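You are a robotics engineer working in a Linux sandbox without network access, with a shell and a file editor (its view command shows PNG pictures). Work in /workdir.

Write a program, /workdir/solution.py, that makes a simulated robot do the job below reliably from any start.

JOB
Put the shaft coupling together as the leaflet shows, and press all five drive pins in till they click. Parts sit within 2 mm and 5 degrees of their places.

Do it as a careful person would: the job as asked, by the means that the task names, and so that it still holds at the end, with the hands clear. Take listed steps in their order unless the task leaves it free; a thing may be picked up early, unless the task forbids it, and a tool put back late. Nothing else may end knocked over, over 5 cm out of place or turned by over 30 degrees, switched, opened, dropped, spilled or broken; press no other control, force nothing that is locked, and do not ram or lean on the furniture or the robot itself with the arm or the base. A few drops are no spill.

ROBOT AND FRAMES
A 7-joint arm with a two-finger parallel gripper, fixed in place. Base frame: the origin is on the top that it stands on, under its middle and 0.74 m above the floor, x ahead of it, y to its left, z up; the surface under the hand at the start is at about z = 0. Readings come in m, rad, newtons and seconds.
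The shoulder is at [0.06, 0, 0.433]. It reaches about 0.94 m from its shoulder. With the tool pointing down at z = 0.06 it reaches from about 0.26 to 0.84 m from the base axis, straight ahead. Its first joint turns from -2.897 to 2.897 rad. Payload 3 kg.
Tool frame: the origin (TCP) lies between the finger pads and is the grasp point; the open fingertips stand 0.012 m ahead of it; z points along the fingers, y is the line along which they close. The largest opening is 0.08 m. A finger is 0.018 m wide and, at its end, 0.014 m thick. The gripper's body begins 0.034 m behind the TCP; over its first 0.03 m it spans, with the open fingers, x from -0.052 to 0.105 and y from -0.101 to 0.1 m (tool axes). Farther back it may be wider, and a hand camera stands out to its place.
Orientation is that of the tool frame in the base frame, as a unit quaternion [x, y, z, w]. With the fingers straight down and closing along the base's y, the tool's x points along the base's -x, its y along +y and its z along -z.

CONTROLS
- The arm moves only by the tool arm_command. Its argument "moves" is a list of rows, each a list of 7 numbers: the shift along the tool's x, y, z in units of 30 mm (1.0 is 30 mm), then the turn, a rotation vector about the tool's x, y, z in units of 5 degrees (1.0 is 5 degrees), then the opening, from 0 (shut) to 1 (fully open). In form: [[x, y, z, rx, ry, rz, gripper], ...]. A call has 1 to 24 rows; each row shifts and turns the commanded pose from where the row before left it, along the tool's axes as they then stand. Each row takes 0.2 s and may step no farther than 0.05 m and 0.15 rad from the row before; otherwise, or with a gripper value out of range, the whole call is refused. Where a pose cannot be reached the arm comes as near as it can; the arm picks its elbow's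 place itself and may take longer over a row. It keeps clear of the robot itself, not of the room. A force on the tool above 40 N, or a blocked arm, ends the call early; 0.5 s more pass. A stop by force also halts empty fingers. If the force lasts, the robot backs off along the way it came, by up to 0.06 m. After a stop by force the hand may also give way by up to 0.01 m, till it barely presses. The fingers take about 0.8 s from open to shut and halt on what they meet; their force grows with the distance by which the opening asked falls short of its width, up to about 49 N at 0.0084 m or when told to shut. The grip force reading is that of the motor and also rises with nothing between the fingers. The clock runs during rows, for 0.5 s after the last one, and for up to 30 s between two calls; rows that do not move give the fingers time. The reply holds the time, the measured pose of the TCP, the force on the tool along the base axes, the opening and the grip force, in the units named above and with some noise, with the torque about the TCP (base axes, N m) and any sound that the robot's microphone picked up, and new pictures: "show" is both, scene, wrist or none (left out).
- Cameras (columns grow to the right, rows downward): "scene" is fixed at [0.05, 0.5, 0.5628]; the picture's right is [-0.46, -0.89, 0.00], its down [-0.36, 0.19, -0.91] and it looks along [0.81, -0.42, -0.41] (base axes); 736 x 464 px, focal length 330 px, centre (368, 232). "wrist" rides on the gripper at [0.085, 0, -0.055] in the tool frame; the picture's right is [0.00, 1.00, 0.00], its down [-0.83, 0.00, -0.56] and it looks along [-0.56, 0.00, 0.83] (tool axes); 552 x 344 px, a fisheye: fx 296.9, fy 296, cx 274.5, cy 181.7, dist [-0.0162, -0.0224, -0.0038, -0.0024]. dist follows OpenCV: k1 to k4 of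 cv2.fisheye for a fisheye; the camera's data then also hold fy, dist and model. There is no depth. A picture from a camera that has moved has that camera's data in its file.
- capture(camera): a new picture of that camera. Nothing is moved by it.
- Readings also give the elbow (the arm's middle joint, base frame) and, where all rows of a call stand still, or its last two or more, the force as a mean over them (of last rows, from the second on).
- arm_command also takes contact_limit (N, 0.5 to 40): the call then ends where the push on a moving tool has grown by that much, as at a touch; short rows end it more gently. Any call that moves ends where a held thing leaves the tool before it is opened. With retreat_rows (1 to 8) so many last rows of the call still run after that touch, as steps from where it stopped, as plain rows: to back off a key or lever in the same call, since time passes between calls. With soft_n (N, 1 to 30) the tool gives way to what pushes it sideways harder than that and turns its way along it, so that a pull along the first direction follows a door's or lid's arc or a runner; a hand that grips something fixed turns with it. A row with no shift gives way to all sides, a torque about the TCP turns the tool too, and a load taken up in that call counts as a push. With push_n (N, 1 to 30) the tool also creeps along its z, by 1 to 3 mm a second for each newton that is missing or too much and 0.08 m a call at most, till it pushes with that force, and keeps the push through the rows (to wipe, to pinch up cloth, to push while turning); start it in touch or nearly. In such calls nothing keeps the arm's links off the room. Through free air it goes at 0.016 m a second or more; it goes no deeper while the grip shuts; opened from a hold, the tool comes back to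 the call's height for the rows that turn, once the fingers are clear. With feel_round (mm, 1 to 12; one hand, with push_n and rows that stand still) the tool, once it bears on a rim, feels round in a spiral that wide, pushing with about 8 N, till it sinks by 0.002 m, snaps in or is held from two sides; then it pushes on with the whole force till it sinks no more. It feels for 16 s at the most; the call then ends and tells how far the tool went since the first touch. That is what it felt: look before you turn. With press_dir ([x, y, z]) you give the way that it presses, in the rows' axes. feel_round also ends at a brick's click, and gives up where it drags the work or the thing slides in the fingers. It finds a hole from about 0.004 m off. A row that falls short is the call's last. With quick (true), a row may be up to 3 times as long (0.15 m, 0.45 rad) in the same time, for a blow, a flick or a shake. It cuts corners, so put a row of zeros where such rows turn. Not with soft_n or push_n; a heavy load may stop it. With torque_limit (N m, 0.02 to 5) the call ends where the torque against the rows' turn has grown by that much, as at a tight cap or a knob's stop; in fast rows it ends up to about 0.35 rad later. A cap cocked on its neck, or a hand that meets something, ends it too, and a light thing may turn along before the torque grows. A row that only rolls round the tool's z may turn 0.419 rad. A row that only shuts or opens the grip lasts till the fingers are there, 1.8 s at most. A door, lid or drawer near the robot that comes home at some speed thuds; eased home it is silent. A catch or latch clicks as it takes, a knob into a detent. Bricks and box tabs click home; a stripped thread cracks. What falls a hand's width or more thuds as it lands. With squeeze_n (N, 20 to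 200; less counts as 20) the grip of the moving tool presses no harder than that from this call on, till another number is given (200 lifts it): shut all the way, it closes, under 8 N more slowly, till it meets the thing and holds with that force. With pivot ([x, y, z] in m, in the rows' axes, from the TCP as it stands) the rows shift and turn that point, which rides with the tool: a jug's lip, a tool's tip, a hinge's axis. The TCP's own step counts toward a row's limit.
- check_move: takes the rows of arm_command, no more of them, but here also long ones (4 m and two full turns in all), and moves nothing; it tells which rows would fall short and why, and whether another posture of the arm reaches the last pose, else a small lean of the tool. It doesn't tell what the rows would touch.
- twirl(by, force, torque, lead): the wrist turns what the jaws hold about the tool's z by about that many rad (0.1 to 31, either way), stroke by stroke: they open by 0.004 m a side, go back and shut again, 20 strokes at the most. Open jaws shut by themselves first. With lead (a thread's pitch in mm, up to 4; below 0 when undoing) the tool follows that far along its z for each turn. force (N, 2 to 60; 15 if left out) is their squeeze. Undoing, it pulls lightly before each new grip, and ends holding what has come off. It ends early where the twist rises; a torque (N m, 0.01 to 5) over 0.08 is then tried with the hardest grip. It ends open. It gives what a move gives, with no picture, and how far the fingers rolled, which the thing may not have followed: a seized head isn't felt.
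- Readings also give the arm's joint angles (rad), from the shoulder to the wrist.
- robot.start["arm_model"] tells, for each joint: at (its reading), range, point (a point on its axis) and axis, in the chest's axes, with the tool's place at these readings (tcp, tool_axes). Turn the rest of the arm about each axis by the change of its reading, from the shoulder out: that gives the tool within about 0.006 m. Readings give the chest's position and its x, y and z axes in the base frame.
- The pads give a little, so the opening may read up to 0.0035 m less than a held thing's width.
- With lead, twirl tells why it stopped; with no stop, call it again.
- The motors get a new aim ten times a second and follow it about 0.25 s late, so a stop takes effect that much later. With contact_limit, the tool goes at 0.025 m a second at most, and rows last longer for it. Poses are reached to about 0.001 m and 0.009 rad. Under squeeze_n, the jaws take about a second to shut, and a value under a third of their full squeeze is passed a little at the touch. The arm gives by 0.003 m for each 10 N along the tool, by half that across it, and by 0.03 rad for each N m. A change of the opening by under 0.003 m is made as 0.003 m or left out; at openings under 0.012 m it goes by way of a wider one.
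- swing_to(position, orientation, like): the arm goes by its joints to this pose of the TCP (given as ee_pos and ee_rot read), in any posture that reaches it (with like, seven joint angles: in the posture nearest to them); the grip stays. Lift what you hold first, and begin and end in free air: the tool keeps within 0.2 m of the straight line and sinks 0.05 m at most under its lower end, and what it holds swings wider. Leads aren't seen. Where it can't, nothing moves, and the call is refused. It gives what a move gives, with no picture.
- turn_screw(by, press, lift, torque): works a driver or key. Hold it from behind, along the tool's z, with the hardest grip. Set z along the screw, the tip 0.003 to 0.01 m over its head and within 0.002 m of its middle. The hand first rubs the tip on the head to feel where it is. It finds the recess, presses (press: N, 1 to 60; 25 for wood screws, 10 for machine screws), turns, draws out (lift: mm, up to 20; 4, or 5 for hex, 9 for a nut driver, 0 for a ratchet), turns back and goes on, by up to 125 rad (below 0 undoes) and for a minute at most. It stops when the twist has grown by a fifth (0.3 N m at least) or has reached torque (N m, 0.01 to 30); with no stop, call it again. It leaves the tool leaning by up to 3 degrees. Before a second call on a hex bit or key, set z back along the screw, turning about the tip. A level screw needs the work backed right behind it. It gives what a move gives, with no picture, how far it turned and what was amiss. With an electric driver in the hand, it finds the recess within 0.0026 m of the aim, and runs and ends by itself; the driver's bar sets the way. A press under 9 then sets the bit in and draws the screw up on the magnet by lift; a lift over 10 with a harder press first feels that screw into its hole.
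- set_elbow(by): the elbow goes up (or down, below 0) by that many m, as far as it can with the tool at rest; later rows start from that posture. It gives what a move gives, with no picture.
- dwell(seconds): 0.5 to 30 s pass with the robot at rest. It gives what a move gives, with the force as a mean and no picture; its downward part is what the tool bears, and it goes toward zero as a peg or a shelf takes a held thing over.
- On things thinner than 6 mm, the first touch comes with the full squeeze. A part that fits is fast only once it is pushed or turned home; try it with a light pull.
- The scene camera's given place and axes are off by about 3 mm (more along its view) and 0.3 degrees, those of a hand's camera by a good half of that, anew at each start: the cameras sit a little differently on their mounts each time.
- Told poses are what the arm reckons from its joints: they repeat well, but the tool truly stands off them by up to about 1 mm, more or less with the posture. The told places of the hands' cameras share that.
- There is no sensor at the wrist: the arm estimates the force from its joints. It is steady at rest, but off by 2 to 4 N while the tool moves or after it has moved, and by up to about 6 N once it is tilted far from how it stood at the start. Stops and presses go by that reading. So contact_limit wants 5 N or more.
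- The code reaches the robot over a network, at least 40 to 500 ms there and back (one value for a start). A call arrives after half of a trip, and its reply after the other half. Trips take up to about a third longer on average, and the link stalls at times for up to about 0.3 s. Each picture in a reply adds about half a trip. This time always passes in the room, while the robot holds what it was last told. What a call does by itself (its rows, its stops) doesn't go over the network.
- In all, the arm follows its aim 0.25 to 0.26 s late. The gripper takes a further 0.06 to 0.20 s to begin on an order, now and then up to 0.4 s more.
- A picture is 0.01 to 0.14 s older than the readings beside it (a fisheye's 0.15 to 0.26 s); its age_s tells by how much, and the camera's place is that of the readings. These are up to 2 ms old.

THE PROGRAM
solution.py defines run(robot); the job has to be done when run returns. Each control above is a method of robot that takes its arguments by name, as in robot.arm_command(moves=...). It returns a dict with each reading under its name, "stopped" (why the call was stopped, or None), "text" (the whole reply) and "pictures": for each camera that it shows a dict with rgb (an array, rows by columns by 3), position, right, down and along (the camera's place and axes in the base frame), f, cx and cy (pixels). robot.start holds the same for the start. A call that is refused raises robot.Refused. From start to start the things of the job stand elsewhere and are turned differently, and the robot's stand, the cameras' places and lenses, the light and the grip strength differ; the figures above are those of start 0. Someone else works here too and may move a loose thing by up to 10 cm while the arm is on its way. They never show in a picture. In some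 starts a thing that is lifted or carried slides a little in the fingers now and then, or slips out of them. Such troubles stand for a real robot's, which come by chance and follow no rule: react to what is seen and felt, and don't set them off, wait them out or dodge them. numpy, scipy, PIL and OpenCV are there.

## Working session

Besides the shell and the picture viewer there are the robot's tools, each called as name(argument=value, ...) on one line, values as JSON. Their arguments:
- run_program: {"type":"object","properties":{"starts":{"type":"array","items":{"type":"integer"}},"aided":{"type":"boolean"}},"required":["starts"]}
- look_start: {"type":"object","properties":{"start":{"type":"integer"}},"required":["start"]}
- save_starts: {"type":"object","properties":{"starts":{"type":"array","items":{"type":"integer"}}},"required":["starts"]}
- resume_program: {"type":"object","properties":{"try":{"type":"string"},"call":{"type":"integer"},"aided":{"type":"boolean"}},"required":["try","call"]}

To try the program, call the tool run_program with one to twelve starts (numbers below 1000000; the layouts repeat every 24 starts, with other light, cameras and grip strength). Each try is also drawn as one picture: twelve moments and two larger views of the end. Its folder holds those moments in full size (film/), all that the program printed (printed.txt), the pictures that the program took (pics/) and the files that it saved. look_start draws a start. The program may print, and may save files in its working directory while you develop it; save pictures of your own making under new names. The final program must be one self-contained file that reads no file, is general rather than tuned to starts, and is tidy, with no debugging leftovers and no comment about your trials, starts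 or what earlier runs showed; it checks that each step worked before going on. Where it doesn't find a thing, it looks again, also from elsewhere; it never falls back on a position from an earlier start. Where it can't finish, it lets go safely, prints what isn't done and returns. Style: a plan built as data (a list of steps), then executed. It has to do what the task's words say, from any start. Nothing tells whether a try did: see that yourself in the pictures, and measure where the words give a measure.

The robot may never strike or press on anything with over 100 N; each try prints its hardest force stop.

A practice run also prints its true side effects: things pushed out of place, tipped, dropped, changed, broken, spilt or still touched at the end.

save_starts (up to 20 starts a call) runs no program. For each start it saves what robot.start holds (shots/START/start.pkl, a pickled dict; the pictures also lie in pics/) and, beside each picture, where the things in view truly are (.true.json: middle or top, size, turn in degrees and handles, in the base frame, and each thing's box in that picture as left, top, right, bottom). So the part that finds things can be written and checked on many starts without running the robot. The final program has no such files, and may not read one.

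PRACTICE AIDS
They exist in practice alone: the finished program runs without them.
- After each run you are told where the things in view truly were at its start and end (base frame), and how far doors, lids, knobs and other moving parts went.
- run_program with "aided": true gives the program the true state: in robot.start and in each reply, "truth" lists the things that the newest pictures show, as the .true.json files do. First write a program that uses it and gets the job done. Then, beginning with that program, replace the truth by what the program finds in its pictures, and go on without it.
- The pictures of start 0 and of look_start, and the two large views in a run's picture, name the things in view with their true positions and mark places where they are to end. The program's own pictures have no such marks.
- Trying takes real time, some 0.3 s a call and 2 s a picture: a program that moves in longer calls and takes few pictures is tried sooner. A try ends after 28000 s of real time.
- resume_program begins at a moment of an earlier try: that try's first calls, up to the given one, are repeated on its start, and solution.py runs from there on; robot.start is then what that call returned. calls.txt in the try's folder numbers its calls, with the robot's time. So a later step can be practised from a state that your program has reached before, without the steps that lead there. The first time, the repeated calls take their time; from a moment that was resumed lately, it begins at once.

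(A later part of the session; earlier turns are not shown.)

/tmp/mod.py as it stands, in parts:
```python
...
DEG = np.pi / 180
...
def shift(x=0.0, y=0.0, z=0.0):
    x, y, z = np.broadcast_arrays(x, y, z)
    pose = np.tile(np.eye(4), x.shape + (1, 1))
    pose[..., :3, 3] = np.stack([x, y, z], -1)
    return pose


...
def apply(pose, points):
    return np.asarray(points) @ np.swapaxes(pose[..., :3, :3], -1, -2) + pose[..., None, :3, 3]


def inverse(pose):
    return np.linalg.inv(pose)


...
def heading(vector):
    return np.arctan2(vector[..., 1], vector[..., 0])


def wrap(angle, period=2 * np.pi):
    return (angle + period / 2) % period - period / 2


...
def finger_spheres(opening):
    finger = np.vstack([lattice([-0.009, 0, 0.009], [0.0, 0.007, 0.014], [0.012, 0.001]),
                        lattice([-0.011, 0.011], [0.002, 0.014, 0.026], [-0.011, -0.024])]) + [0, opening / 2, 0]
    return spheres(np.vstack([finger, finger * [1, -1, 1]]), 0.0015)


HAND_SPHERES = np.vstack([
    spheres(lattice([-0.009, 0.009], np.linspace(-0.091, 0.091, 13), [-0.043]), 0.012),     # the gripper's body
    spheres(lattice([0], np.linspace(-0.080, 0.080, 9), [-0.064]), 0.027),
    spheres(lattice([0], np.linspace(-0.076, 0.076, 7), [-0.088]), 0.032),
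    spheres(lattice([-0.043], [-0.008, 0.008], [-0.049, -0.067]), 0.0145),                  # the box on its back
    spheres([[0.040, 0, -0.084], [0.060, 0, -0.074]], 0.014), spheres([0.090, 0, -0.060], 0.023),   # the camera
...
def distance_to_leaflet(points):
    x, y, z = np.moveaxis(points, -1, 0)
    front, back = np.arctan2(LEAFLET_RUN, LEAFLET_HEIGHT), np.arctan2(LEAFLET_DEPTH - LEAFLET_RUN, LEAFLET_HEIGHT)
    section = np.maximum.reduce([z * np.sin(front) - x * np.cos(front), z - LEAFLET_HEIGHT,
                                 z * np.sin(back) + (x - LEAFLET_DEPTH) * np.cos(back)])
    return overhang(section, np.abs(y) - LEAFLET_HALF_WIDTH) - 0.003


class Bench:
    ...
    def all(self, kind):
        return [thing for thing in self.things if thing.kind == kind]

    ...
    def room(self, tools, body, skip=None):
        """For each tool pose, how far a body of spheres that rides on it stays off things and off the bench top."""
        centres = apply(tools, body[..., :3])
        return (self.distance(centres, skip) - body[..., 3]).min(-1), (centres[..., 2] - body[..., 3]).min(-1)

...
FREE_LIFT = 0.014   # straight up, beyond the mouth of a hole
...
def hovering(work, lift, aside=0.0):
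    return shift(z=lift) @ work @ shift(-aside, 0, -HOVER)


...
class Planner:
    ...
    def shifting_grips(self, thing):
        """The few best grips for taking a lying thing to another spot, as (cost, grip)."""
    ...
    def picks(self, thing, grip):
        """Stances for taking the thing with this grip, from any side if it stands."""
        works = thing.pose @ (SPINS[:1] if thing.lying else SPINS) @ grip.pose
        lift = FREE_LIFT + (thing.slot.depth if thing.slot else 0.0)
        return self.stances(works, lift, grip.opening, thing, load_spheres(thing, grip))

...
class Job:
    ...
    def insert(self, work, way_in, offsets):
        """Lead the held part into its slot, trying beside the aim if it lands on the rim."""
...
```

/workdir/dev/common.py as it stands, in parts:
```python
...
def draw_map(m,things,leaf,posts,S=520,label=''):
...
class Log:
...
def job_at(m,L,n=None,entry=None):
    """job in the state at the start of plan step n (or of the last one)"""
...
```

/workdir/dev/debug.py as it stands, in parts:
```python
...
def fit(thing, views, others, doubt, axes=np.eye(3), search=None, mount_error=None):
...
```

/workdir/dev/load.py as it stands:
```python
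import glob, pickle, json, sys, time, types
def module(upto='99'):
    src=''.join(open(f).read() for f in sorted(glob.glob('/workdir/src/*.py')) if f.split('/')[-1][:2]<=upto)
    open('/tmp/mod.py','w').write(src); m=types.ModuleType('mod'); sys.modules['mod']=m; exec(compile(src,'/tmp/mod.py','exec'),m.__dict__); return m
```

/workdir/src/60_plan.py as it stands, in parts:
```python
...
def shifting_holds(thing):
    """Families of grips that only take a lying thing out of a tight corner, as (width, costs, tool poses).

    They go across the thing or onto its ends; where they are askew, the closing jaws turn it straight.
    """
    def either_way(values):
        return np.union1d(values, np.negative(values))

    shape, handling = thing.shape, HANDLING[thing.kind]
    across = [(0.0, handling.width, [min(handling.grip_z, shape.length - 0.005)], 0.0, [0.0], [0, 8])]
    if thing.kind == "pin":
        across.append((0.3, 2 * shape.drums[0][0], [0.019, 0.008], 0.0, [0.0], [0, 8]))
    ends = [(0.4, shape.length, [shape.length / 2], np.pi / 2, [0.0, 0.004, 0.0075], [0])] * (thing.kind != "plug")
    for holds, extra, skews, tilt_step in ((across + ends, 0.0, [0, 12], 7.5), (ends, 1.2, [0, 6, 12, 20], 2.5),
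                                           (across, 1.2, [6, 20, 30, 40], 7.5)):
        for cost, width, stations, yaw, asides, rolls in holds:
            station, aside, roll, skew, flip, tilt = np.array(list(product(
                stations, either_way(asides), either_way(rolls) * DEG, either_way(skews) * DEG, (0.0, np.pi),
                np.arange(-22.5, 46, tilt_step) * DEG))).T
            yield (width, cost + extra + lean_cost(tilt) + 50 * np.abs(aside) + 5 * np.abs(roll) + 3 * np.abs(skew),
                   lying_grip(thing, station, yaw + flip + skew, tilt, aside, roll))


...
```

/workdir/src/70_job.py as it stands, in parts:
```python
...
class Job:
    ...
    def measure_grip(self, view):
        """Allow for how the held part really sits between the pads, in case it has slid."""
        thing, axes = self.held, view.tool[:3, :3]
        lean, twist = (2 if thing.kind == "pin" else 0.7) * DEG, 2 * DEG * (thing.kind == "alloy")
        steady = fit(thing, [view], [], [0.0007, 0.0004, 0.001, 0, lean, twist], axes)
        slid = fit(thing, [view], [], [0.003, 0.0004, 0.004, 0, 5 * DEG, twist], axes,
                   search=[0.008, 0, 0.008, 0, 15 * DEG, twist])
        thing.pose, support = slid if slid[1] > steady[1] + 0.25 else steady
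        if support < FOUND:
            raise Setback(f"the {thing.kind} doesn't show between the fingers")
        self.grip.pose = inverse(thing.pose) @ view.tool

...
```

```bash
cd /workdir && cat src/30_fit.py src/40_find.py; cat dev/common.py
```

```text
# ---------------------------------------------------------------------------------------------
# Fine measurement: fitting a thing's outline to the edges in close pictures
# ---------------------------------------------------------------------------------------------

EDGE_STEP = 0.5     # pixels between samples across an edge
EDGE_FLOOR = 0.035  # contrast per pixel below which there is no edge
MOUNT_DOUBT = np.array([0.003] * 3 + [0.2 * DEG] * 3)


class Edges:
    """A thing's visible outline in one view, with the picture's edge strength across it."""

    def __init__(self, view, thing, others, reach):
        local, tangents = outline(thing.shape, apply(inverse(thing.pose), [view.eye])[0])
        points, tangents = apply(thing.pose, local), tangents @ thing.pose[:3, :3].T
        seen = sample(view.clear, view.project(points)) > 0.99
        for other in others:
            back = inverse(other.pose)
            grow = -0.0005 if other is thing.host else 0.0007
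            seen &= ~shadowed(other.shape, apply(back, [view.eye])[0], apply(back, points), grow)
        self.points, tangents = points[seen], tangents[seen]
        self.pixels = view.project(self.points)
        along = view.project(self.points + 1e-4 * tangents) - self.pixels
        along /= np.linalg.norm(along, axis=1, keepdims=True) + 1e-12
        across = along[:, ::-1] * [1, -1]
        # Pixels by which the outline moves across itself, per metre that a point moves.
        self.gain = np.stack([((view.project(self.points + 1e-5 * axis) - self.pixels) * across).sum(1) / 1e-5
                              for axis in np.eye(3)], -1)
        self.offsets = np.arange(-reach, reach + 0.01, EDGE_STEP)
        steps = np.arange(-reach - 1, reach + 1.01, EDGE_STEP)
        line = self.pixels[:, None] + steps[:, None] * across[:, None]
        profile = sum(sample(view.contrast, line + side * along[:, None]) for side in (-1.5, -0.5, 0.5, 1.5)) / 4
        slope = (profile[:, 4:] - profile[:, :-4] + profile[:, 3:-1] - profile[:, 1:-3]) / 3
        self.strength = np.linalg.norm(slope, axis=-1)

    def jacobian(self, about, axes):
        """Pixels of motion across the outline per shift along, and turn about, the given axes."""
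        return np.hstack([self.gain @ axes, np.cross(self.points - about, self.gain) @ axes])

    def nearest(self, spread):
        """Offset of the likeliest edge from each outline point, and how much to trust it."""
        power, rows = self.strength, np.arange(len(self.points))
        peak = (power[:, 1:-1] >= power[:, :-2]) & (power[:, 1:-1] > power[:, 2:])
        merit = peak * power[:, 1:-1] * np.exp(-0.5 * (self.offsets[1:-1] / spread) ** 2)
        best = merit.argmax(1) + 1
        before, top, after = power[rows, best - 1], power[rows, best], power[rows, best + 1]
        fraction = np.clip(0.5 * (after - before) / np.maximum(2 * top - before - after, 1e-9), -0.5, 0.5)
        return self.offsets[best] + EDGE_STEP * fraction, peak.any(1) * ramp(top, EDGE_FLOOR, 3 * EDGE_FLOOR)


def vote(thing, view, others, axes, search):
    """The pose, within the search ranges, at which most of the outline lies on edges."""
    distance = np.linalg.norm(thing.middle - view.eye)
    reach = int(np.clip(1.5 * view.focal[0] * np.max(search[:3]) / distance, 6, 36))
    edges = Edges(view, thing, others, reach)
    if len(edges.points) < 12:
        return thing.pose
    jacobian = edges.jacobian(thing.middle, axes)
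    counts = np.clip(search * np.sqrt((jacobian ** 2).mean(0)) / 1.2, 0, 9).round().astype(int)
    changes = np.array(list(product(*[np.linspace(-s, s, 2 * n + 1) if n else [0.0] for s, n in zip(search, counts)])))
    index = np.clip(np.round((changes @ jacobian.T + reach) / EDGE_STEP).astype(int), 0, len(edges.offsets) - 1)
    merit = np.sqrt(np.minimum(edges.strength, 0.3))[np.arange(len(edges.points)), index].mean(1)
    best = changes[np.argmax(merit * (1 - 0.03 * ((changes / np.maximum(search, 1e-9)) ** 2).sum(1)))]
    return nudge(thing.pose, np.append(axes @ best[:3], axes @ best[3:]), thing.middle)


def fit(thing, views, others, doubt, axes=np.eye(3), search=None, mount_error=None):
    """Fit a copy of the thing to the views. Returns its pose and the share of its outline that was found.

    doubt is how far the pose may be off (standard deviations of shifts along and turns about the
    axes). With mount_error, that array is fitted too, in place.
    """
    trial = Thing(thing.kind, thing.pose, thing.slot)
    if search is not None:
        trial.pose = vote(trial, views[0], others, axes, np.array(search))
    doubt = np.maximum(np.append(doubt, np.zeros(6) if mount_error is None else MOUNT_DOUBT), 1e-7)
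    support = 0.0
    for spread in (3.0, 2.5, 2.0, 1.5, 1.2, 1.2, 1.2) if mount_error is None else np.linspace(4, 1.2, 10):
        rows, offsets, trust = [], [], []
        for view in views:
            edges = Edges(view, trial, others, int(2 * spread + 1))
            offset, weight = edges.nearest(spread)
            rows.append(np.hstack([edges.jacobian(trial.middle, axes), -edges.jacobian(view.eye, view.tool[:3, :3])]))
            offsets.append(offset)
            trust.append(weight)
        rows, offsets, trust = np.vstack(rows) * doubt, np.concatenate(offsets), np.concatenate(trust)
        if len(offsets) < 12:
            return thing.pose, 0.0
        support = float(np.mean((trust > 0) & (np.abs(offsets) < 1.3)))
        turned = Rotation.from_matrix(trial.pose[:3, :3] @ thing.pose[:3, :3].T).as_rotvec()
        drift = np.concatenate([(trial.middle - thing.middle) @ axes, turned @ axes,
                                np.zeros(6) if mount_error is None else mount_error]) / doubt
        drift[doubt <= 1e-7] = 0
        step = np.zeros(12)
        for _ in range(4):
            weight = trust / (1 + ((offsets - rows @ step) / (0.5 * spread)) ** 2) / 1.5 ** 2
            step = np.linalg.solve((rows.T * weight) @ rows + np.eye(12), (rows.T * weight) @ offsets - drift)
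        step *= doubt
        trial.pose = nudge(trial.pose, np.append(axes @ step[:3], axes @ step[3:6]), trial.middle)
        if mount_error is not None:
            mount_error += step[6:]
            for view in views:
                view.remount(mount_error)
    return trial.pose, support


def bolt_circle_turn(thing, views):
    """By how much, within a tenth of a turn, a coupling half's holes are turned from where they are thought."""
    top, total = thing.shape.holes[-1][2], 0j
    for view in views:
        face, circle = (view.project(apply(thing.pose, ring(radius, top, 180))) for radius in (0.054, 0.040))
        plain = np.median(sample(view.contrast, face), 0)
        unlike = np.linalg.norm(sample(view.contrast, circle) - plain, axis=1)
        seen = sample(view.clear, circle)
        total += (seen * (unlike - np.average(unlike, weights=seen + 1e-6)) * np.exp(5j * np.arange(180) * 2 * DEG)).sum()
    return np.angle(total) / 5


def keyway(thing, views):
    """The turn from a coupling half's x axis to its keyway, a dark notch in the bore; None if in doubt."""
    top, turns = thing.shape.holes[0][2], np.arange(5) * 72 * DEG
    notches = apply(thing.pose @ turn(2, turns), lattice([0.0156, 0.0162, 0.0168], [-0.002, 0, 0.002], [top]))
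    shades = np.mean([sample(view.brightness, view.project(notches)).mean(1) for view in views], 0)
    darkest, next_darkest = np.sort(shades)[:2]
    return turns[shades.argmin()] if next_darkest - darkest > 0.2 else None


# ---------------------------------------------------------------------------------------------
# Finding things: colour patterns, tried wherever their colour shows in pictures from high up
# ---------------------------------------------------------------------------------------------

@dataclass
class Pattern:
    kind: str
    colour: str             # class of the points inside
    inside: np.ndarray      # in the frame of the thing's spot
    border: str             # class that the points outside have ("+...") or lack ("-...")
    outside: np.ndarray
    yaws: np.ndarray
    spacing: float          # between the places tried
    needs: float            # least score
    rest: np.ndarray = field(default_factory=lambda: np.eye(4))   # the thing's pose on its spot

    @property
    def height(self):
        return self.inside[:, 2].mean()

    def raised(self, level):
        return replace(self, inside=self.inside + level * UP, outside=self.outside + level * UP,
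                       rest=shift(z=level) @ self.rest)


def side_view(kind):
    """Points inside and around a lying part."""
    shape, inside, outside = SHAPES[kind], [], []
    for radius, z0, z1, _ in shape.drums:
        heights = np.linspace(z0 + 0.002, z1 - 0.002, max(int((z1 - z0) / 0.004), 1))
        inside.append(lattice([0], np.array([-1, 0, 1]) * (radius - 0.0028), heights))
        outside.append(lattice([0], np.array([-1, 1]) * (radius + 0.0035), heights))
    outside.append(lattice([0], [-0.004, 0, 0.004], [-0.005, shape.length + 0.005]))
    return [apply(laid_down(kind), np.vstack(points)) for points in (inside, outside)]


def round_pattern(kind, colour, inside, outside, needs, spacing=0.004):
    border = "-grey" if colour in ("pale", "dull") else "-" + colour
    return Pattern(kind, colour, np.vstack(inside), border, outside, np.zeros(1), spacing, needs)


def lying_pattern(kind, colour, needs):
    inside, outside = side_view(kind)
    return Pattern(kind, colour, inside, "-" + colour, outside, np.arange(0, 360, 15) * DEG, 0.004, needs,
                   laid_down(kind))


def leaflet_pattern():
    def on_sheet(ys, heights):
        return np.array([[z * LEAFLET_RUN / LEAFLET_HEIGHT, y, z] for y in ys for z in heights])
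    across, edge = np.linspace(-0.2, 0.2, 13), LEAFLET_HALF_WIDTH
    inside = [on_sheet(across, [0.004, 0.01]), on_sheet([-edge + 0.005, edge - 0.005], np.linspace(0.01, 0.12, 8))]
    outside = [lattice([-0.004, -0.012], across, [0]), on_sheet([-edge - 0.006, edge + 0.006], np.linspace(0, 0.06, 8))]
    return Pattern("leaflet", "pale", np.vstack(inside), "+wood", np.vstack(outside), None, 0.012, 0.5)


PATTERNS = {
    "leaflet": leaflet_pattern(),
    "steel": round_pattern("steel", "dull", [ring(0.053, STEEL_TOP, 20), ring(0.025, STEEL_TOP, 10)],
                           ring(0.063, 0.040, 20), 0.5, 0.007),
    "alloy": round_pattern("alloy", "pale", [ring(0.052, FLANGE, 20), ring(0.030, FLANGE, 10)],
                           ring(0.061, 0.008, 20), 0.5, 0.007),
    "block": Pattern("block", "bore", np.vstack([ring(0.003, BLOCK_TOP, 4, centre=c) for c in BLOCK_HOLES]), "+wood",
                     np.vstack([ring(0.012, BLOCK_TOP, 6, centre=c) for c in BLOCK_HOLES]),
                     np.arange(0, 180, 3) * DEG, 0.004, 0.55),
    "plug": round_pattern("plug", "brass", [ring(0.017, 0.021, 12), ring(0.007, 0.036, 6)], ring(0.028, 0.02, 12), 0.6),
    "bush": round_pattern("bush", "orange", [ring(0.0085, 0.018, 12)], ring(0.018, 0.011, 12), 0.5, 0.003),
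    "pin": lying_pattern("pin", "black", 0.5),
    "lying plug": lying_pattern("plug", "brass", 0.6),
    "lying bush": lying_pattern("bush", "orange", 0.5),
}


def shows_top(thing, view):
    """Whether an upright part's colour shows where its top face would be."""
    face = apply(thing.pose, ring(0.8 * thing.shape.drums[-1][0], thing.shape.length, 16))
    colour = "dull" if thing.kind == "pin" else PATTERNS[thing.kind].colour     # a pin's head is shiny
    return sample(view.classes[colour], view.project(face)).mean() > 0.6


class Search:
    """Finds things in a set of views; what has been found is blanked out for the later searches."""

    def __init__(self, views):
        self.views, self.masks = views, [view.clear.copy() for view in views]
        self.blank(STAND.skin(), 4)
        self.blank(np.vstack([ring(0.12, z, 12, centre=(0.05, 0.0)) for z in (0.1, 0.25)]), 4)

    def blank(self, points, margin=1):
        for view, mask in zip(self.views, self.masks):
            view.cover(mask, points, margin)

    def scores(self, pattern, spots):
        """For each (x, y, yaw): how well the pattern fits, near and steep views counting most."""
        points = apply(spot(*spots.T), np.vstack([pattern.inside, pattern.outside]))
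        count = len(pattern.inside)
        match, weight = np.zeros(points.shape[:2]), np.zeros(points.shape[:2])
        for view, mask in zip(self.views, self.masks):
            steep = view.eye[2] / np.hypot(view.eye[2], np.linalg.norm(spots[:, :2] - view.eye[:2], axis=1))
            near = steep > 0.55
            if near.any():
                pixels = view.project(points[near])
                seen = sample(mask, pixels) * steep[near, None] ** 6
                border = sample(view.classes[pattern.border[1:]], pixels[:, count:])
                match[near] += seen * np.hstack([sample(view.classes[pattern.colour], pixels[:, :count]),
                                                 border if pattern.border[0] == "+" else 1 - border])
                weight[near] += seen
        known = np.minimum(weight / 0.03, 1)
        agree = known * match / np.maximum(weight, 1e-9)
        inside, outside = [(agree[:, part].sum(1) + unseen * (1 - known[:, part]).sum(1)) / known[:, part].shape[1]
                           for part, unseen in ((slice(0, count), 0.3), (slice(count, None), 0.6))]
        return inside + outside - 1

    def seeds(self, pattern):
        """Places (x, y, yaw) worth trying."""
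        found = []
        for view, mask in zip(self.views, self.masks):
            likely = (view.classes[pattern.colour] > 0.5) & (mask > 0)
            if pattern.yaws is None:
                likely &= cv2.dilate(view.classes["wood"], np.ones((5, 5))) > 0.5
            pixels = view.pixels[likely]
            places = view.on_plane(pixels, 0.0 if pattern.yaws is None else pattern.height)
            yaws = np.zeros(len(pixels))
            if pattern.yaws is None:    # an edge towards the wood: it faces the way that the wood lies
                wood = cv2.GaussianBlur(view.classes["wood"], (0, 0), 5)
                slope = np.stack(np.gradient(wood)[::-1], -1)[likely]
                slope /= np.linalg.norm(slope, axis=1, keepdims=True) + 1e-9
                yaws = heading(view.on_plane(pixels + slope[:, ::-1] * [1, -1], 0.0) - places) + np.pi / 2
                yaws += np.pi * (np.cos(yaws - heading(view.on_plane(pixels - slope, 0.0) - places)) < 0)
            near = np.linalg.norm(places[:, :2] - view.eye[:2], axis=1) < 1.3 * view.eye[2]
            found.append(np.column_stack([places[:, :2], yaws])[near])
        found = np.vstack(found)
        if pattern.kind in ("steel", "alloy", "bush", "plug") and len(found):    # their middles are hollow
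            radius = np.linalg.norm(pattern.inside[:, :2], axis=1).min()
            found = np.vstack([found[::3] + offset for offset in ring(radius, 0, 4)] + [found])
        found = found[np.unique(np.round(found[:, :2] / pattern.spacing), axis=0, return_index=True)[1]]
        if pattern.yaws is None:
            return found
        return (found[:, None] + lattice([0], [0], pattern.yaws)).reshape(-1, 3)

    def climb(self, pattern, place):
        size = np.linalg.norm(pattern.inside[:, :2], axis=1).max()
        turning = pattern.yaws is None or len(pattern.yaws) > 1
        steps = lattice([0, -1, 1], [0, -1, 1], [0, -1 / size, 1 / size] if turning else [0])
        for stride in pattern.spacing * np.array([1, 1, 0.5, 0.5, 0.5, 0.25, 0.25, 0.12, 0.12]):
            scores = self.scores(pattern, place + steps * stride)
            place = place + steps[scores.argmax()] * stride
        return scores.max(), place

    def find(self, pattern, most, allowed=lambda places: np.ones(len(places), bool)):
        """The poses of up to so many finds, the best first."""
        if most <= 0:
            return []
        seeds = self.seeds(pattern)
        seeds = seeds[allowed(seeds[:, :2])]
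        finds = []
        while len(seeds) and len(finds) < most:
            scores = np.concatenate([self.scores(pattern, seeds[i:i + 4000]) for i in range(0, len(seeds), 4000)])
            order = np.argsort(-scores)[:(scores > pattern.needs - 0.35).sum()][:4000]
            if not len(order):
                break
            seeds = seeds[order]
            score, place = max((self.climb(pattern, seed) for seed in seeds[:5]), key=lambda found: found[0])
            if score < pattern.needs:
                break
            pose = spot(*place) @ pattern.rest
            self.blank(apply(pose, LEAFLET_SKIN if pattern.kind == "leaflet" else SHAPES[pattern.kind].skin()))
            finds.append(pose)
            seeds = seeds[np.linalg.norm(seeds[:, :2] - place[:2], axis=1) > 0.011]
        return finds

    def seen_as_wood(self, points):
        """For each point: whether a view sees wood behind it, and whether any view sees it at all."""
        wood, seen = np.zeros(points.shape[:-1], bool), np.zeros(points.shape[:-1], bool)
        for view, mask in zip(self.views, self.masks):
            pixels = view.project(points)
            steep = np.linalg.norm(points[..., :2] - view.eye[:2], axis=-1) < 1.7 * (view.eye[2] - points[..., 2])
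            here = steep & (sample(mask, pixels) > 0.99)
            wood |= here & (sample(view.classes["wood"], pixels) > 0.5)
            seen |= here
        return wood, seen


CELL, MAP_REACH = 0.005, 1.15
FLOOR_GRID = lattice(*[np.arange(-MAP_REACH, MAP_REACH, CELL)] * 2, [0]).reshape(round(2 * MAP_REACH / CELL), -1, 3)


def map_lookup(grid, places):
    index = np.clip(np.round((places + MAP_REACH) / CELL).astype(int), 0, len(grid) - 1)
    return grid[index[..., 0], index[..., 1]]


def bench_map(search):
    """For each cell of the map, how far it lies inside the bench's edge."""
    wood = cv2.morphologyEx(search.seen_as_wood(FLOOR_GRID)[0].astype(np.uint8), cv2.MORPH_OPEN, np.ones((9, 9)))
    contours = cv2.findContours(wood, cv2.RETR_EXTERNAL, cv2.CHAIN_APPROX_SIMPLE)[0]
    if not contours:
        raise Setback("no bench top in sight")
    bench = np.zeros_like(wood)
    cv2.fillConvexPoly(bench, cv2.convexHull(max(contours, key=cv2.contourArea)), 1)
    return cv2.distanceTransform(bench, cv2.DIST_L2, 5) * CELL


def clutter(search, inland):
    """Whatever else stands on the bench, as posts (x, y, height): each ends where wood shows behind it."""
    wood, seen = search.seen_as_wood(FLOOR_GRID)
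    covered = cv2.morphologyEx((seen & ~wood & (inland > 0.015)).astype(np.uint8), cv2.MORPH_OPEN, np.ones((2, 2)))
    cells = FLOOR_GRID[covered > 0]
    if not len(cells):
        return np.zeros((0, 3))
    levels = np.arange(0.015, 0.26, 0.015)
    free = search.seen_as_wood(cells[:, None] + lattice([0], [0], levels))[0]
    cells[:, 2] = np.where(free.any(1), levels[free.argmax(1)], levels[-1])
    cells = cells[np.argsort(-cells[:, 2])]
    return cells[np.unique(np.round(cells[:, :2] / 0.02), axis=0, return_index=True)[1]]
import sys; sys.path.insert(0,'/workdir/dev')
from load import *
import numpy as np, cv2
np.set_printoptions(precision=2,suppress=True,linewidth=200)
NAMES={'leaflet':'shaft','steel':'steel','alloy':'alloy','block':'pin b','plug':'centr','bush':'buffe','pin':'drive'}
KIND={v:k for k,v in NAMES.items()}
def campose(p):
    C=np.eye(4); C[:3,3]=p['position']; u,_,v=np.linalg.svd(np.array([p['right'],p['down'],p['along']]).T); C[:3,:3]=u@v; return C
def mount(st):
    from scipy.spatial.transform import Rotation
    T=np.eye(4); T[:3,3]=st['ee_pos']; T[:3,:3]=Rotation.from_quat(st['ee_rot']).as_matrix()
    return np.linalg.inv(T)@campose(st['pictures']['wrist'])
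def overlay(m,view,things,others=(),scale=3,box=None,col=(0,255,0)):
    im=cv2.resize(view.rgb[...,::-1].copy(),None,fx=scale,fy=scale,interpolation=cv2.INTER_CUBIC); allp=[]
    for t in things:
        e=m.Edges(view,t,[o for o in others if o is not t],3); allp.append(e.pixels)
        for p in e.pixels: cv2.circle(im,tuple(np.round((p+.5)*scale-.5).astype(int).tolist()),0,col,-1)
    if box:
        c=(np.vstack(allp).mean(0)*scale).astype(int) if len(np.vstack(allp)) else np.array(im.shape[1::-1])//2
        x=np.clip(c[0]-box//2,0,im.shape[1]-box); y=np.clip(c[1]-box//2,0,im.shape[0]-box); im=im[y:y+box,x:x+box]
    return im
def sheet(ims,n,name='pics/a.png'):
    ims=list(ims)
    while len(ims)%n: ims.append(ims[0]*0)
    cv2.imwrite('/workdir/'+name,np.vstack([np.hstack(ims[i:i+n]) for i in range(0,len(ims),n)]))
class FakeRobot:
    class Refused(Exception): pass
def load_job(m,s):
    st,things,leaf,posts,inland=pickle.load(open(f'/workdir/dev/maps/map{s}.pkl','rb')); r=FakeRobot(); r.start=st; j=m.Job(r); b=j.bench
    b.things=[m.Thing(k,p) for k,p in things]; b.leaflet,b.posts,b.inland=leaf,posts,inland; j.steel=b.all('steel')[0]; return j
def draw_map(m,things,leaf,posts,S=520,label=''):
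    im=np.full((int(1.0*S),int(1.25*S),3),255,np.uint8); px=lambda p:(int((0.8-p[1])*S),int((1.0-p[0])*S))
    col={'pin':(0,0,0),'bush':(0,100,255),'plug':(0,180,200),'block':(60,140,60),'steel':(90,90,90),'alloy':(190,190,190)}
    for k,pose in things:
        sh=m.SHAPES[k]
        for part in [m.Shape(drums=[d]) for d in sh.drums] or [sh]:
            cv2.fillConvexPoly(im,cv2.convexHull(np.array([px(p) for p in m.apply(pose,part.skin())])),col[k])
    if leaf is not None: cv2.polylines(im,[cv2.convexHull(np.array([px(p) for p in m.apply(leaf,m.LEAFLET_SKIN)]))],True,(255,0,0))
    for c in posts: cv2.circle(im,px(c),int(.015*S),(0,255-int(c[2]*1000),255),1)
    cv2.polylines(im,[cv2.convexHull(np.array([px(p) for p in m.STAND.skin()]))],True,(0,0,0)); cv2.putText(im,label,(5,20),0,.7,(0,0,0)); im[0]=im[:,0]=0
    return im
class Log:
    def __init__(s,m,run):
        s.m=m; s.L=pickle.load(open(glob.glob(f'/workdir/runs/{run}*/log.pkl')[-1],'rb')); s.pics={e[1]:e for e in s.L if e[0]=='pic'}; s.fits=[e for e in s.L if e[0]=='fit']
        last=s.pics[max(s.pics)]; s.wood,s.mount=last[5],last[6]; s.cache={}
    def view(s,n):
        if n not in s.cache:
            e=s.pics[n]; p=dict(e[2]); p['rgb']=cv2.imdecode(p['rgb'],1); v=s.m.View(p,e[3],e[4],s.wood if e[5] is None else e[5],s.mount); v.truth=p['truth']; s.cache[n]=v
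        return s.cache[n]
    def case(s,f,pose=None):
        m=s.m; others=[m.Thing(k,p) for k,p,h in f[5]]; host=[o for o,x in zip(others,f[5]) if x[2]]
        return m.Thing(f[2],f[3] if pose is None else pose,m.Slot(np.eye(4),host[0]) if host else None),[s.view(n) for n in f[4]],others
    def find(s,who,n,kind=None): return [f for f in s.fits if f[1]==who and f[4][-1]==n and kind in(None,f[2])]
def dots(m,view,things,others,scale,box,cols=((0,255,0),(255,0,255))):
    im=cv2.resize(np.clip(view.rgb[...,::-1]*(110/np.median(view.rgb[...,1])),0,255).astype(np.uint8),None,fx=scale,fy=scale,interpolation=cv2.INTER_CUBIC); allp=[]
    for t,col in zip(things,cols):
        e=m.Edges(view,t,others,3); allp.append(e.pixels)
        for p in e.pixels: cv2.circle(im,tuple(np.round((p+.5)*scale-.5).astype(int).tolist()),1,col,-1)
    a=np.vstack(allp); c=((a.max(0)+a.min(0))/2*scale).astype(int) if len(a) else np.array(im.shape[1::-1])//2
    x=np.clip(c[0]-box//2,0,im.shape[1]-box); y=np.clip(c[1]-box//2,0,im.shape[0]-box); return im[y:y+box,x:x+box]
def job_from_log(m,L,e):
    r=FakeRobot(); r.start=L.L[0][1]; j=m.Job(r); b=j.bench
    b.things=[m.Thing(k,p) for k,p in e[1]]; b.leaflet,b.posts,b.inland=e[2],e[3],e[4].astype(float); j.steel=b.all('steel')[0]; return j
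def job_at(m,L,n=None,entry=None):
    """job in the state at the start of plan step n (or of the last one)"""
    d=[e[2] for e in L.L if e[0]=='state' and n in(None,e[1])][-1]
    r=FakeRobot(); r.start=dict(L.L[0][1]); r.start['joint angles']=list(d['joints']); j=m.Job(r); b=j.bench
    b.things=[m.Thing(k,p,None,dn) for k,p,dn,_ in d['things']]
    for t,(_,_,_,sl) in zip(b.things,d['things']): t.slot=sl and m.Slot(sl[0],b.things[sl[1]],*sl[2:])
    b.leaflet,b.posts,b.inland=d['leaflet'],d['posts'],d['inland'].astype(float); j.steel=b.all('steel')[0]; j.pressed=[b.things[i] for i in d['pressed']]
    return j
```

```bash
cd /workdir && python - <<'EOF'
import re
p='src/70_job.py'; s=open(p).read()
old=s[s.index("        steady = fit(thing, [view], [], [0.0007"):s.index("        thing.pose, support = slid if")]
new='''        steady = fit(thing, [view], [], [0.0007, 0.0008, 0.001, 0, lean, twist], axes, search=[0, 0.002, 0, 0, 0, 0])
        slid = fit(thing, [view], [], [0.003, 0.0008, 0.004, 0, 5 * DEG, twist], axes,
                   search=[0.008, 0.002, 0.008, 0, 15 * DEG, twist])
'''
s=s.replace(old,new); open(p,'w').write(s)
p='src/60_plan.py'; s=open(p).read()
s=s.replace("(ends, 1.2, [0, 6, 12, 20], 2.5)","(ends, 1.2, [0, 6, 12], 2.5)"); open(p,'w').write(s)
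EOF
cat dev/load.py; cat dev/t_plan.py; cat dev/debug.py; ls runs | tail -30
```

```text
import glob, pickle, json, sys, time, types
def module(upto='99'):
    src=''.join(open(f).read() for f in sorted(glob.glob('/workdir/src/*.py')) if f.split('/')[-1][:2]<=upto)
    open('/tmp/mod.py','w').write(src); m=types.ModuleType('mod'); sys.modules['mod']=m; exec(compile(src,'/tmp/mod.py','exec'),m.__dict__); return m
from common import *
m=module('70'); globals().update(m.__dict__)
def tilt(T): return np.degrees(np.arcsin(T[2,0]))
for s in map(int,sys.argv[1:]):
    j=load_job(m,s); out=''; t0=time.time()
    for kind,n in [('bush',5),('plug',1),('alloy',1),('pin',5)]:
        for it in range(20):
            w=[t for t in j.bench.all(kind) if not t.done]
            if not w: break
            goals,half=j.open_slots(kind),[]
            if kind=='pin':
                w=[p for p in w if p.slot] or w; g,*half=j.hardest_first(goals); goals=[g]
            t=j.planner.next_transfer(w,goals,half)
            if t is None: out+=f' {kind} FAIL{[x.middle for x in w]}'; break
            a=b=9
            try:
                j.arm.reading=dict(j.arm.reading,opening=t.grip.opening); a=len(j.planner.way(t.pick.joints)); j.arm.reading['joint angles']=t.pick.joints
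                b=len(j.planner.way(t.place.joints,load_spheres(t.thing,t.grip),t.thing))
            except Setback: print('NOWAY',np.array(j.arm.joints),t.pick.joints,t.place.joints)
            j.arm.reading['joint angles']=t.place.joints
            if kind=='pin' or t.cost>2.5 or t.slot not in goals: out+=f' {kind[0]}{"" if t.slot in goals else ">H" if t.slot.host else f">B{t.grip.width*1000:.0f}"}:{t.pick.cost:.1f}+{t.place.cost:.1f}/{tilt(t.pick.work):.0f}'+('' if a+b==2 else f'v{a-1}{b-1}')
            t.thing.pose=t.slot.pose@t.spin; t.thing.slot=t.slot if t.slot.host else None; t.thing.done=t.slot in goals
            if kind=='pin' and t.thing.done: t.thing.pose=shift(z=PIN_HOME-PIN_LOOSE)@t.thing.pose
    print(s,out,f'{time.time()-t0:.0f}s',flush=True)


# ===== development tracing (not part of the final program) =====
import pickle as _pk, time as _time, traceback as _tb
np.set_printoptions(precision=2, suppress=True, linewidth=200)
_T0 = _time.time(); _LOG = []; _JOB = []; _NV = [0]
_KIND = {'steel': 'steel', 'alloy': 'alloy', 'centr': 'plug', 'buffe': 'bush', 'drive': 'pin', 'pin b': 'block'}
_OUT = open('trace.txt', 'w'); _ALL = open('all.txt', 'w')
def _say(*a):
    print(f"[{_JOB[0].arm.reading['time']:.0f}]", *a, file=_OUT, flush=True)
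def _tilt(T): return np.degrees(np.arcsin(np.clip(T[2, 0], -1, 1)))
_fit0 = fit
def fit(thing, views, others, doubt, axes=np.eye(3), search=None, mount_error=None):
    pose, sup = _fit0(thing, views, others, doubt, axes, search, mount_error)
    t = Thing(thing.kind, pose); tr = ''
    c = [x for x in getattr(views[-1], 'truth', None) or [] if _KIND.get(x['name'][:5]) == thing.kind]
    if c:
        x = min(c, key=lambda x: np.linalg.norm(t.middle - x['centre'])); tr = f"TRUE-ERR {(t.middle - x['centre']) * 1000}"
        if thing.kind in ('steel', 'alloy'): tr += f" yaw {wrap(t.yaw - x['yaw'] * DEG) / DEG:.1f}"
    import sys; who = sys._getframe(1).f_code.co_name
    rv = Rotation.from_matrix(pose[:3, :3] @ thing.pose[:3, :3].T).as_rotvec() @ axes / DEG
    _say(f"  {who} {thing.kind} v{views[-1].number} sup {sup:.2f} d {(t.middle - thing.middle) @ axes * 1000} r {rv}", tr, '' if mount_error is None else f'mount {mount_error[:3] * 1000} {mount_error[3:] / DEG}')
    _LOG.append(('fit', who, thing.kind, thing.pose.copy(), [v.number for v in views], [(o.kind, o.pose.copy(), o is thing.host) for o in others], list(doubt), axes, search, pose.copy(), sup))
    return pose, sup
_pic0 = Arm.picture
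def _picture(self):
    p = _pic0(self); _NV[0] += 1; p['number'] = _NV[0]; p['truth'] = self.reading.get('truth')
    q = dict(p); q['rgb'] = cv2.imencode('.png', p['rgb'])[1]
    _LOG.append(('pic', _NV[0], q, self.tool, self.opening, _JOB[0].wood, _JOB[0].mount_error.copy())); return p
Arm.picture = _picture
_view0 = View.__init__
def _view(self, picture, *a):
    _view0(self, picture, *a); self.number = picture['number']; self.truth = picture['truth']
View.__init__ = _view
_call0 = Arm.call
def _call(self, control, **k):
    try: r = _call0(self, control, **k)
    except Refusal as e: _say('    REFUSED', str(e)[:80], self.joints, np.array(k.get('like', []))); raise
    rd = self.reading
    print(f"[{rd['time']:.1f}]", control, len(k.get('moves', [])), {a: b for a, b in k.items() if a not in ('moves', 'position', 'orientation', 'like')}, 'at', np.array(rd['ee_pos']) * 1000, 'F', rd['ft_force'], 'T', rd['ft_torque'], 'o', rd['opening'], 'q', self.joints, (r or '')[:60], file=_ALL, flush=True)
    odd = [l for l in rd['text'].split('\n') if 'heard' in l or 'reach' in l or 'short' in l]
    if r or odd: _say('   ', control, 'STOP' if r else '', (r or '').replace('the force on the tool changed by as much as was asked','TOUCH').split('; the commanded')[0], odd, 'F', rd['ft_force'], 'at', np.array(rd['ee_pos']) * 1000)
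    if control == 'swing_to' and np.abs(self.joints - k['like']).max() > 0.15: _say('    swing posture', np.array(k['like']), '->', self.joints)
    return r
Arm.call = _call
def _wrap(cls, name, before=None, after=None):
    f = getattr(cls, name)
    def g(self, *a, **k):
        if before: before(self, *a, **k)
        t0 = _time.process_time()
        try: r = f(self, *a, **k)
        except Setback as e:
            if not getattr(e, 'told', 0): _say('!! SETBACK in', name, e); e.told = 1
            raise
        if after: after(self, r, _time.process_time() - t0, *a, **k)
        return r
    setattr(cls, name, g)
_init0 = Job.__init__
def _init(self, robot): _init0(self, robot); _JOB[:] = [self]; _LOG.append(('start', {k: v for k, v in robot.start.items() if k != 'pictures'}))
Job.__init__ = _init
def _mapped(s, r, dt, *a):
    _say(f'map {dt:.0f}s', ' '.join(f'{t.kind}{"L" * int(t.lying)}({t.middle[0]:.3f},{t.middle[1]:.3f})' for t in s.bench.things if not t.slot), 'posts', len(s.bench.posts), 'leaflet', s.bench.leaflet is not None)
    _LOG.append(('map', [(t.kind, t.pose.copy()) for t in s.bench.things], s.bench.leaflet, s.bench.posts, s.bench.inland.astype(np.float16)))
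_wrap(Job, 'read_map', after=_mapped)
_wrap(Planner, 'next_transfer', after=lambda s, t, dt, *a: t and _say(f'PLAN w{t.grip.width * 1000:.0f} {t.thing.kind} at {t.thing.middle * 1000} -> {t.slot.host.kind + str(t.slot.hole) if t.slot.host else "bench"} cost {t.cost:.1f} ({t.pick.cost:.1f},{t.place.cost:.1f}) tilts {_tilt(t.pick.work):.0f},{_tilt(t.place.work):.0f} q {t.pick.joints} {t.place.joints} {dt:.1f}s'))
_wrap(Planner, 'way', after=lambda s, w, dt, *a: len(w) > 1 and _say('   vias', len(w) - 1, f'{dt:.1f}s'))
_wrap(Job, 'insert', after=lambda s, r, dt, work, way_in, o: _say('  insert', r, f'way {way_in * 1000:.1f} off', (s.arm.tool - work)[:3, 3] * 1000, 'F', s.arm.reading['ft_force']))
_wrap(Job, 'pick', after=lambda s, r, dt, t: _say('  pick', r, s.arm.opening))
_wrap(Job, 'push_down', after=lambda s, r, dt, *a: _say('  push', r))
for _n in ('seat', 'press', 'survey', 'study_steel', 'recover', 'move_clear'): _wrap(Job, _n)
_wrap(Job, 'take_stock', after=lambda s, r, dt, kind, v: _say('  stock', kind, [t.slot.hole for t in r]))
_wrap(Job, 'search_on_top_of', after=lambda s, r, dt, st, kind: [_say('  ON TOP', t.kind, t.middle) for t in s.bench.all(kind) if not t.slot and t.middle[2] > .026])
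_RESUME = None
_carry0 = carry_out
def carry_out(job, step):
    n = PLAN.index(step); b = job.bench
    if _RESUME and n < _RESUME[1]: return True
    if _RESUME and n == _RESUME[1]:
        d = [e[2] for e in _pk.load(open(_RESUME[0], 'rb')) if e[:2] == ('state', n)][0]
        b.things = [Thing(k, p, None, dn) for k, p, dn, _ in d['things']]
        for t, (_, _, _, sl) in zip(b.things, d['things']): t.slot = sl and Slot(sl[0], b.things[sl[1]], *sl[2:])
        b.leaflet, b.posts, b.inland = d['leaflet'], d['posts'], d['inland'].astype(float); job.steel = b.all('steel')[0]
        job.wood, job.mount_error, job.surveys, job.arm.jaws = d['wood'], d['mount'], d['surveys'], d['jaws']; job.pressed = [b.things[i] for i in d['pressed']]
    if job.steel and job.held is None:
        ix = {id(t): i for i, t in enumerate(b.things)}
        _LOG.append(('state', n, dict(things=[(t.kind, t.pose.copy(), t.done, t.slot and (t.slot.local, ix[id(t.host)], t.slot.hole, t.slot.depth)) for t in b.things], leaflet=b.leaflet, posts=b.posts,
            inland=b.inland.astype(np.float16), wood=job.wood, mount=job.mount_error.copy(), surveys=job.surveys, jaws=job.arm.jaws, pressed=[ix[id(t)] for t in job.pressed], time=job.arm.reading['time'], joints=job.arm.joints)))
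    _say('STEP', n, step.words)
    if _RESUME and n >= _RESUME[2]: raise SystemExit
    return _carry0(job, step)
_run0 = run
def run(robot):
    if _RESUME: robot.start = {**[e[1] for e in _pk.load(open(_RESUME[0], 'rb')) if e[0] == 'start'][0], **robot.start}
    try: _run0(robot)
    except SystemExit: pass
    except Exception: _say(_tb.format_exc()); print(_tb.format_exc()[-600:])
    finally:
        _say('END cpu', round(_time.process_time()), 'real', round(_time.time() - _T0)); _pk.dump(_LOG, open('log.pkl', 'wb'))
013_start29
013_start32
013_start33
013_start35
013_start37
013_start42
013_start43
013_start44
013_start45
013_start46
013_start47
014_start44
015_start37
016_start43
017_start43
018_start47
019_start47
020_start21
021_start43
021_start48
021_start51
021_start52
021_start54
021_start55
021_start58
021_start61
021_start62
021_start63
021_start69
021_start71
```

```bash
cd /workdir/dev && export OMP_NUM_THREADS=1 && cat > /tmp/t21.py <<'EOF'
import sys; sys.path.insert(0,'/workdir/dev')
from common import *
m=module('70'); globals().update(m.__dict__)
def tilt(T): return np.degrees(np.arcsin(T[2,0]))
for run in ('013_start45','021_start69'):
    L=Log(m,run)
    for step in (2,7,8,9,17):
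        j=job_at(m,L,step)
        pins=[t for t in j.bench.all('pin') if not t.done]
        # the pin nearest to the leaflet
        pin=min(pins,key=lambda t: distance_to_leaflet(apply(inverse(j.bench.leaflet),[t.middle]))[0])
        t0=time.time()
        gs=j.planner.shifting_grips(pin)
        out=[]
        for c,g in gs:
            p=j.planner.picks(pin,g)
            if p:
                w=p[0].work
                hand=min(j.bench.room(x,HAND_SPHERES,pin)[0] for x in (w,shift(z=FREE_LIFT)@w,hovering(w,FREE_LIFT)))
                fing=j.bench.room(w,finger_spheres(g.opening),pin)[0]
                yaw=wrap(heading(w[:3,1])-pin.yaw,np.pi)/DEG
                out.append(f'c{c:.1f}+{p[0].cost:.1f} w{g.width*1000:.0f}+{g.play*1000:.0f} tilt{tilt(w):.0f} yaw{yaw:.0f} hand{hand*1000:.1f} fing{fing*1000:.1f}')
        print(run,step,pin.middle,' | '.join(out),f'{time.time()-t0:.0f}s',flush=True)
j=job_at(m,L,2)
cv2.imwrite('/workdir/pics/a.png',draw_map(m,[(t.kind,t.pose) for t in j.bench.things],j.bench.leaflet,j.bench.posts,S=900))
EOF
python /tmp/t21.py
```

```text
013_start45 2 [0.71 0.05 0.01] c0.6+1.3 w43+10 tilt0 yaw0 hand4.3 fing14.7 | c0.8+1.3 w43+10 tilt0 yaw0 hand4.8 fing13.8 | c1.2+1.3 w43+10 tilt0 yaw12 hand4.0 fing7.9 3s
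013_start45 7 [0.71 0.05 0.01] c1.2+1.3 w43+10 tilt-0 yaw-12 hand4.0 fing12.1 | c1.4+1.2 w43+10 tilt-0 yaw-12 hand7.0 fing15.1 | c1.9+1.3 w43+5 tilt-0 yaw-12 hand4.0 fing12.4 5s
013_start45 8 [0.71 0.05 0.01] c1.2+1.3 w43+10 tilt-0 yaw-12 hand4.0 fing12.1 | c1.4+1.2 w43+10 tilt-0 yaw-12 hand7.0 fing15.1 | c1.9+1.3 w43+5 tilt-0 yaw-12 hand4.0 fing12.4 6s
013_start45 9 [0.71 0.05 0.01] c0.9+3.8 w43+10 tilt7 yaw0 hand-0.4 fing19.4 | c1.6+3.8 w43+5 tilt7 yaw0 hand-0.4 fing19.6 | c1.7+3.8 w43+20 tilt7 yaw0 hand-0.4 fing19.2 10s
013_start45 17 [0.71 0.05 0.01] c0.9+3.8 w43+10 tilt7 yaw0 hand-0.4 fing19.4 | c1.6+3.8 w43+5 tilt7 yaw0 hand-0.4 fing19.6 | c2.7+2.7 w43+10 tilt5 yaw-12 hand1.1 fing16.0 11s
021_start69 2 [0.71 0.05 0.01] c0.6+1.3 w43+10 tilt0 yaw0 hand4.8 fing13.4 | c0.8+1.3 w43+10 tilt0 yaw0 hand4.8 fing15.0 | c1.2+1.2 w43+10 tilt0 yaw-12 hand5.1 fing15.4 2s
021_start69 7 [0.71 0.05 0.01] c1.2+1.3 w43+10 tilt-0 yaw-12 hand3.5 fing12.8 | c1.4+1.3 w43+10 tilt-0 yaw-12 hand4.3 fing15.9 | c1.9+1.3 w43+5 tilt-0 yaw-12 hand3.5 fing13.1 5s
021_start69 8 [0.71 0.05 0.01] c1.2+1.3 w43+10 tilt-0 yaw-12 hand3.5 fing12.8 | c1.4+1.3 w43+10 tilt-0 yaw-12 hand4.3 fing15.9 | c1.9+1.3 w43+5 tilt-0 yaw-12 hand3.5 fing13.1 5s
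021_start69 9 [0.71 0.05 0.01] c0.9+4.3 w43+10 tilt7 yaw0 hand-1.2 fing17.4 | c1.6+4.3 w43+10 tilt7 yaw-12 hand-1.2 fing17.3 | c1.6+4.3 w43+5 tilt7 yaw0 hand-1.2 fing17.6 9s
021_start69 17 [0.71 0.05 0.01] c0.9+4.3 w43+10 tilt7 yaw0 hand-1.2 fing17.4 | c1.6+4.3 w43+10 tilt7 yaw-12 hand-1.2 fing17.3 | c1.6+4.3 w43+5 tilt7 yaw0 hand-1.2 fing17.6 10s
```

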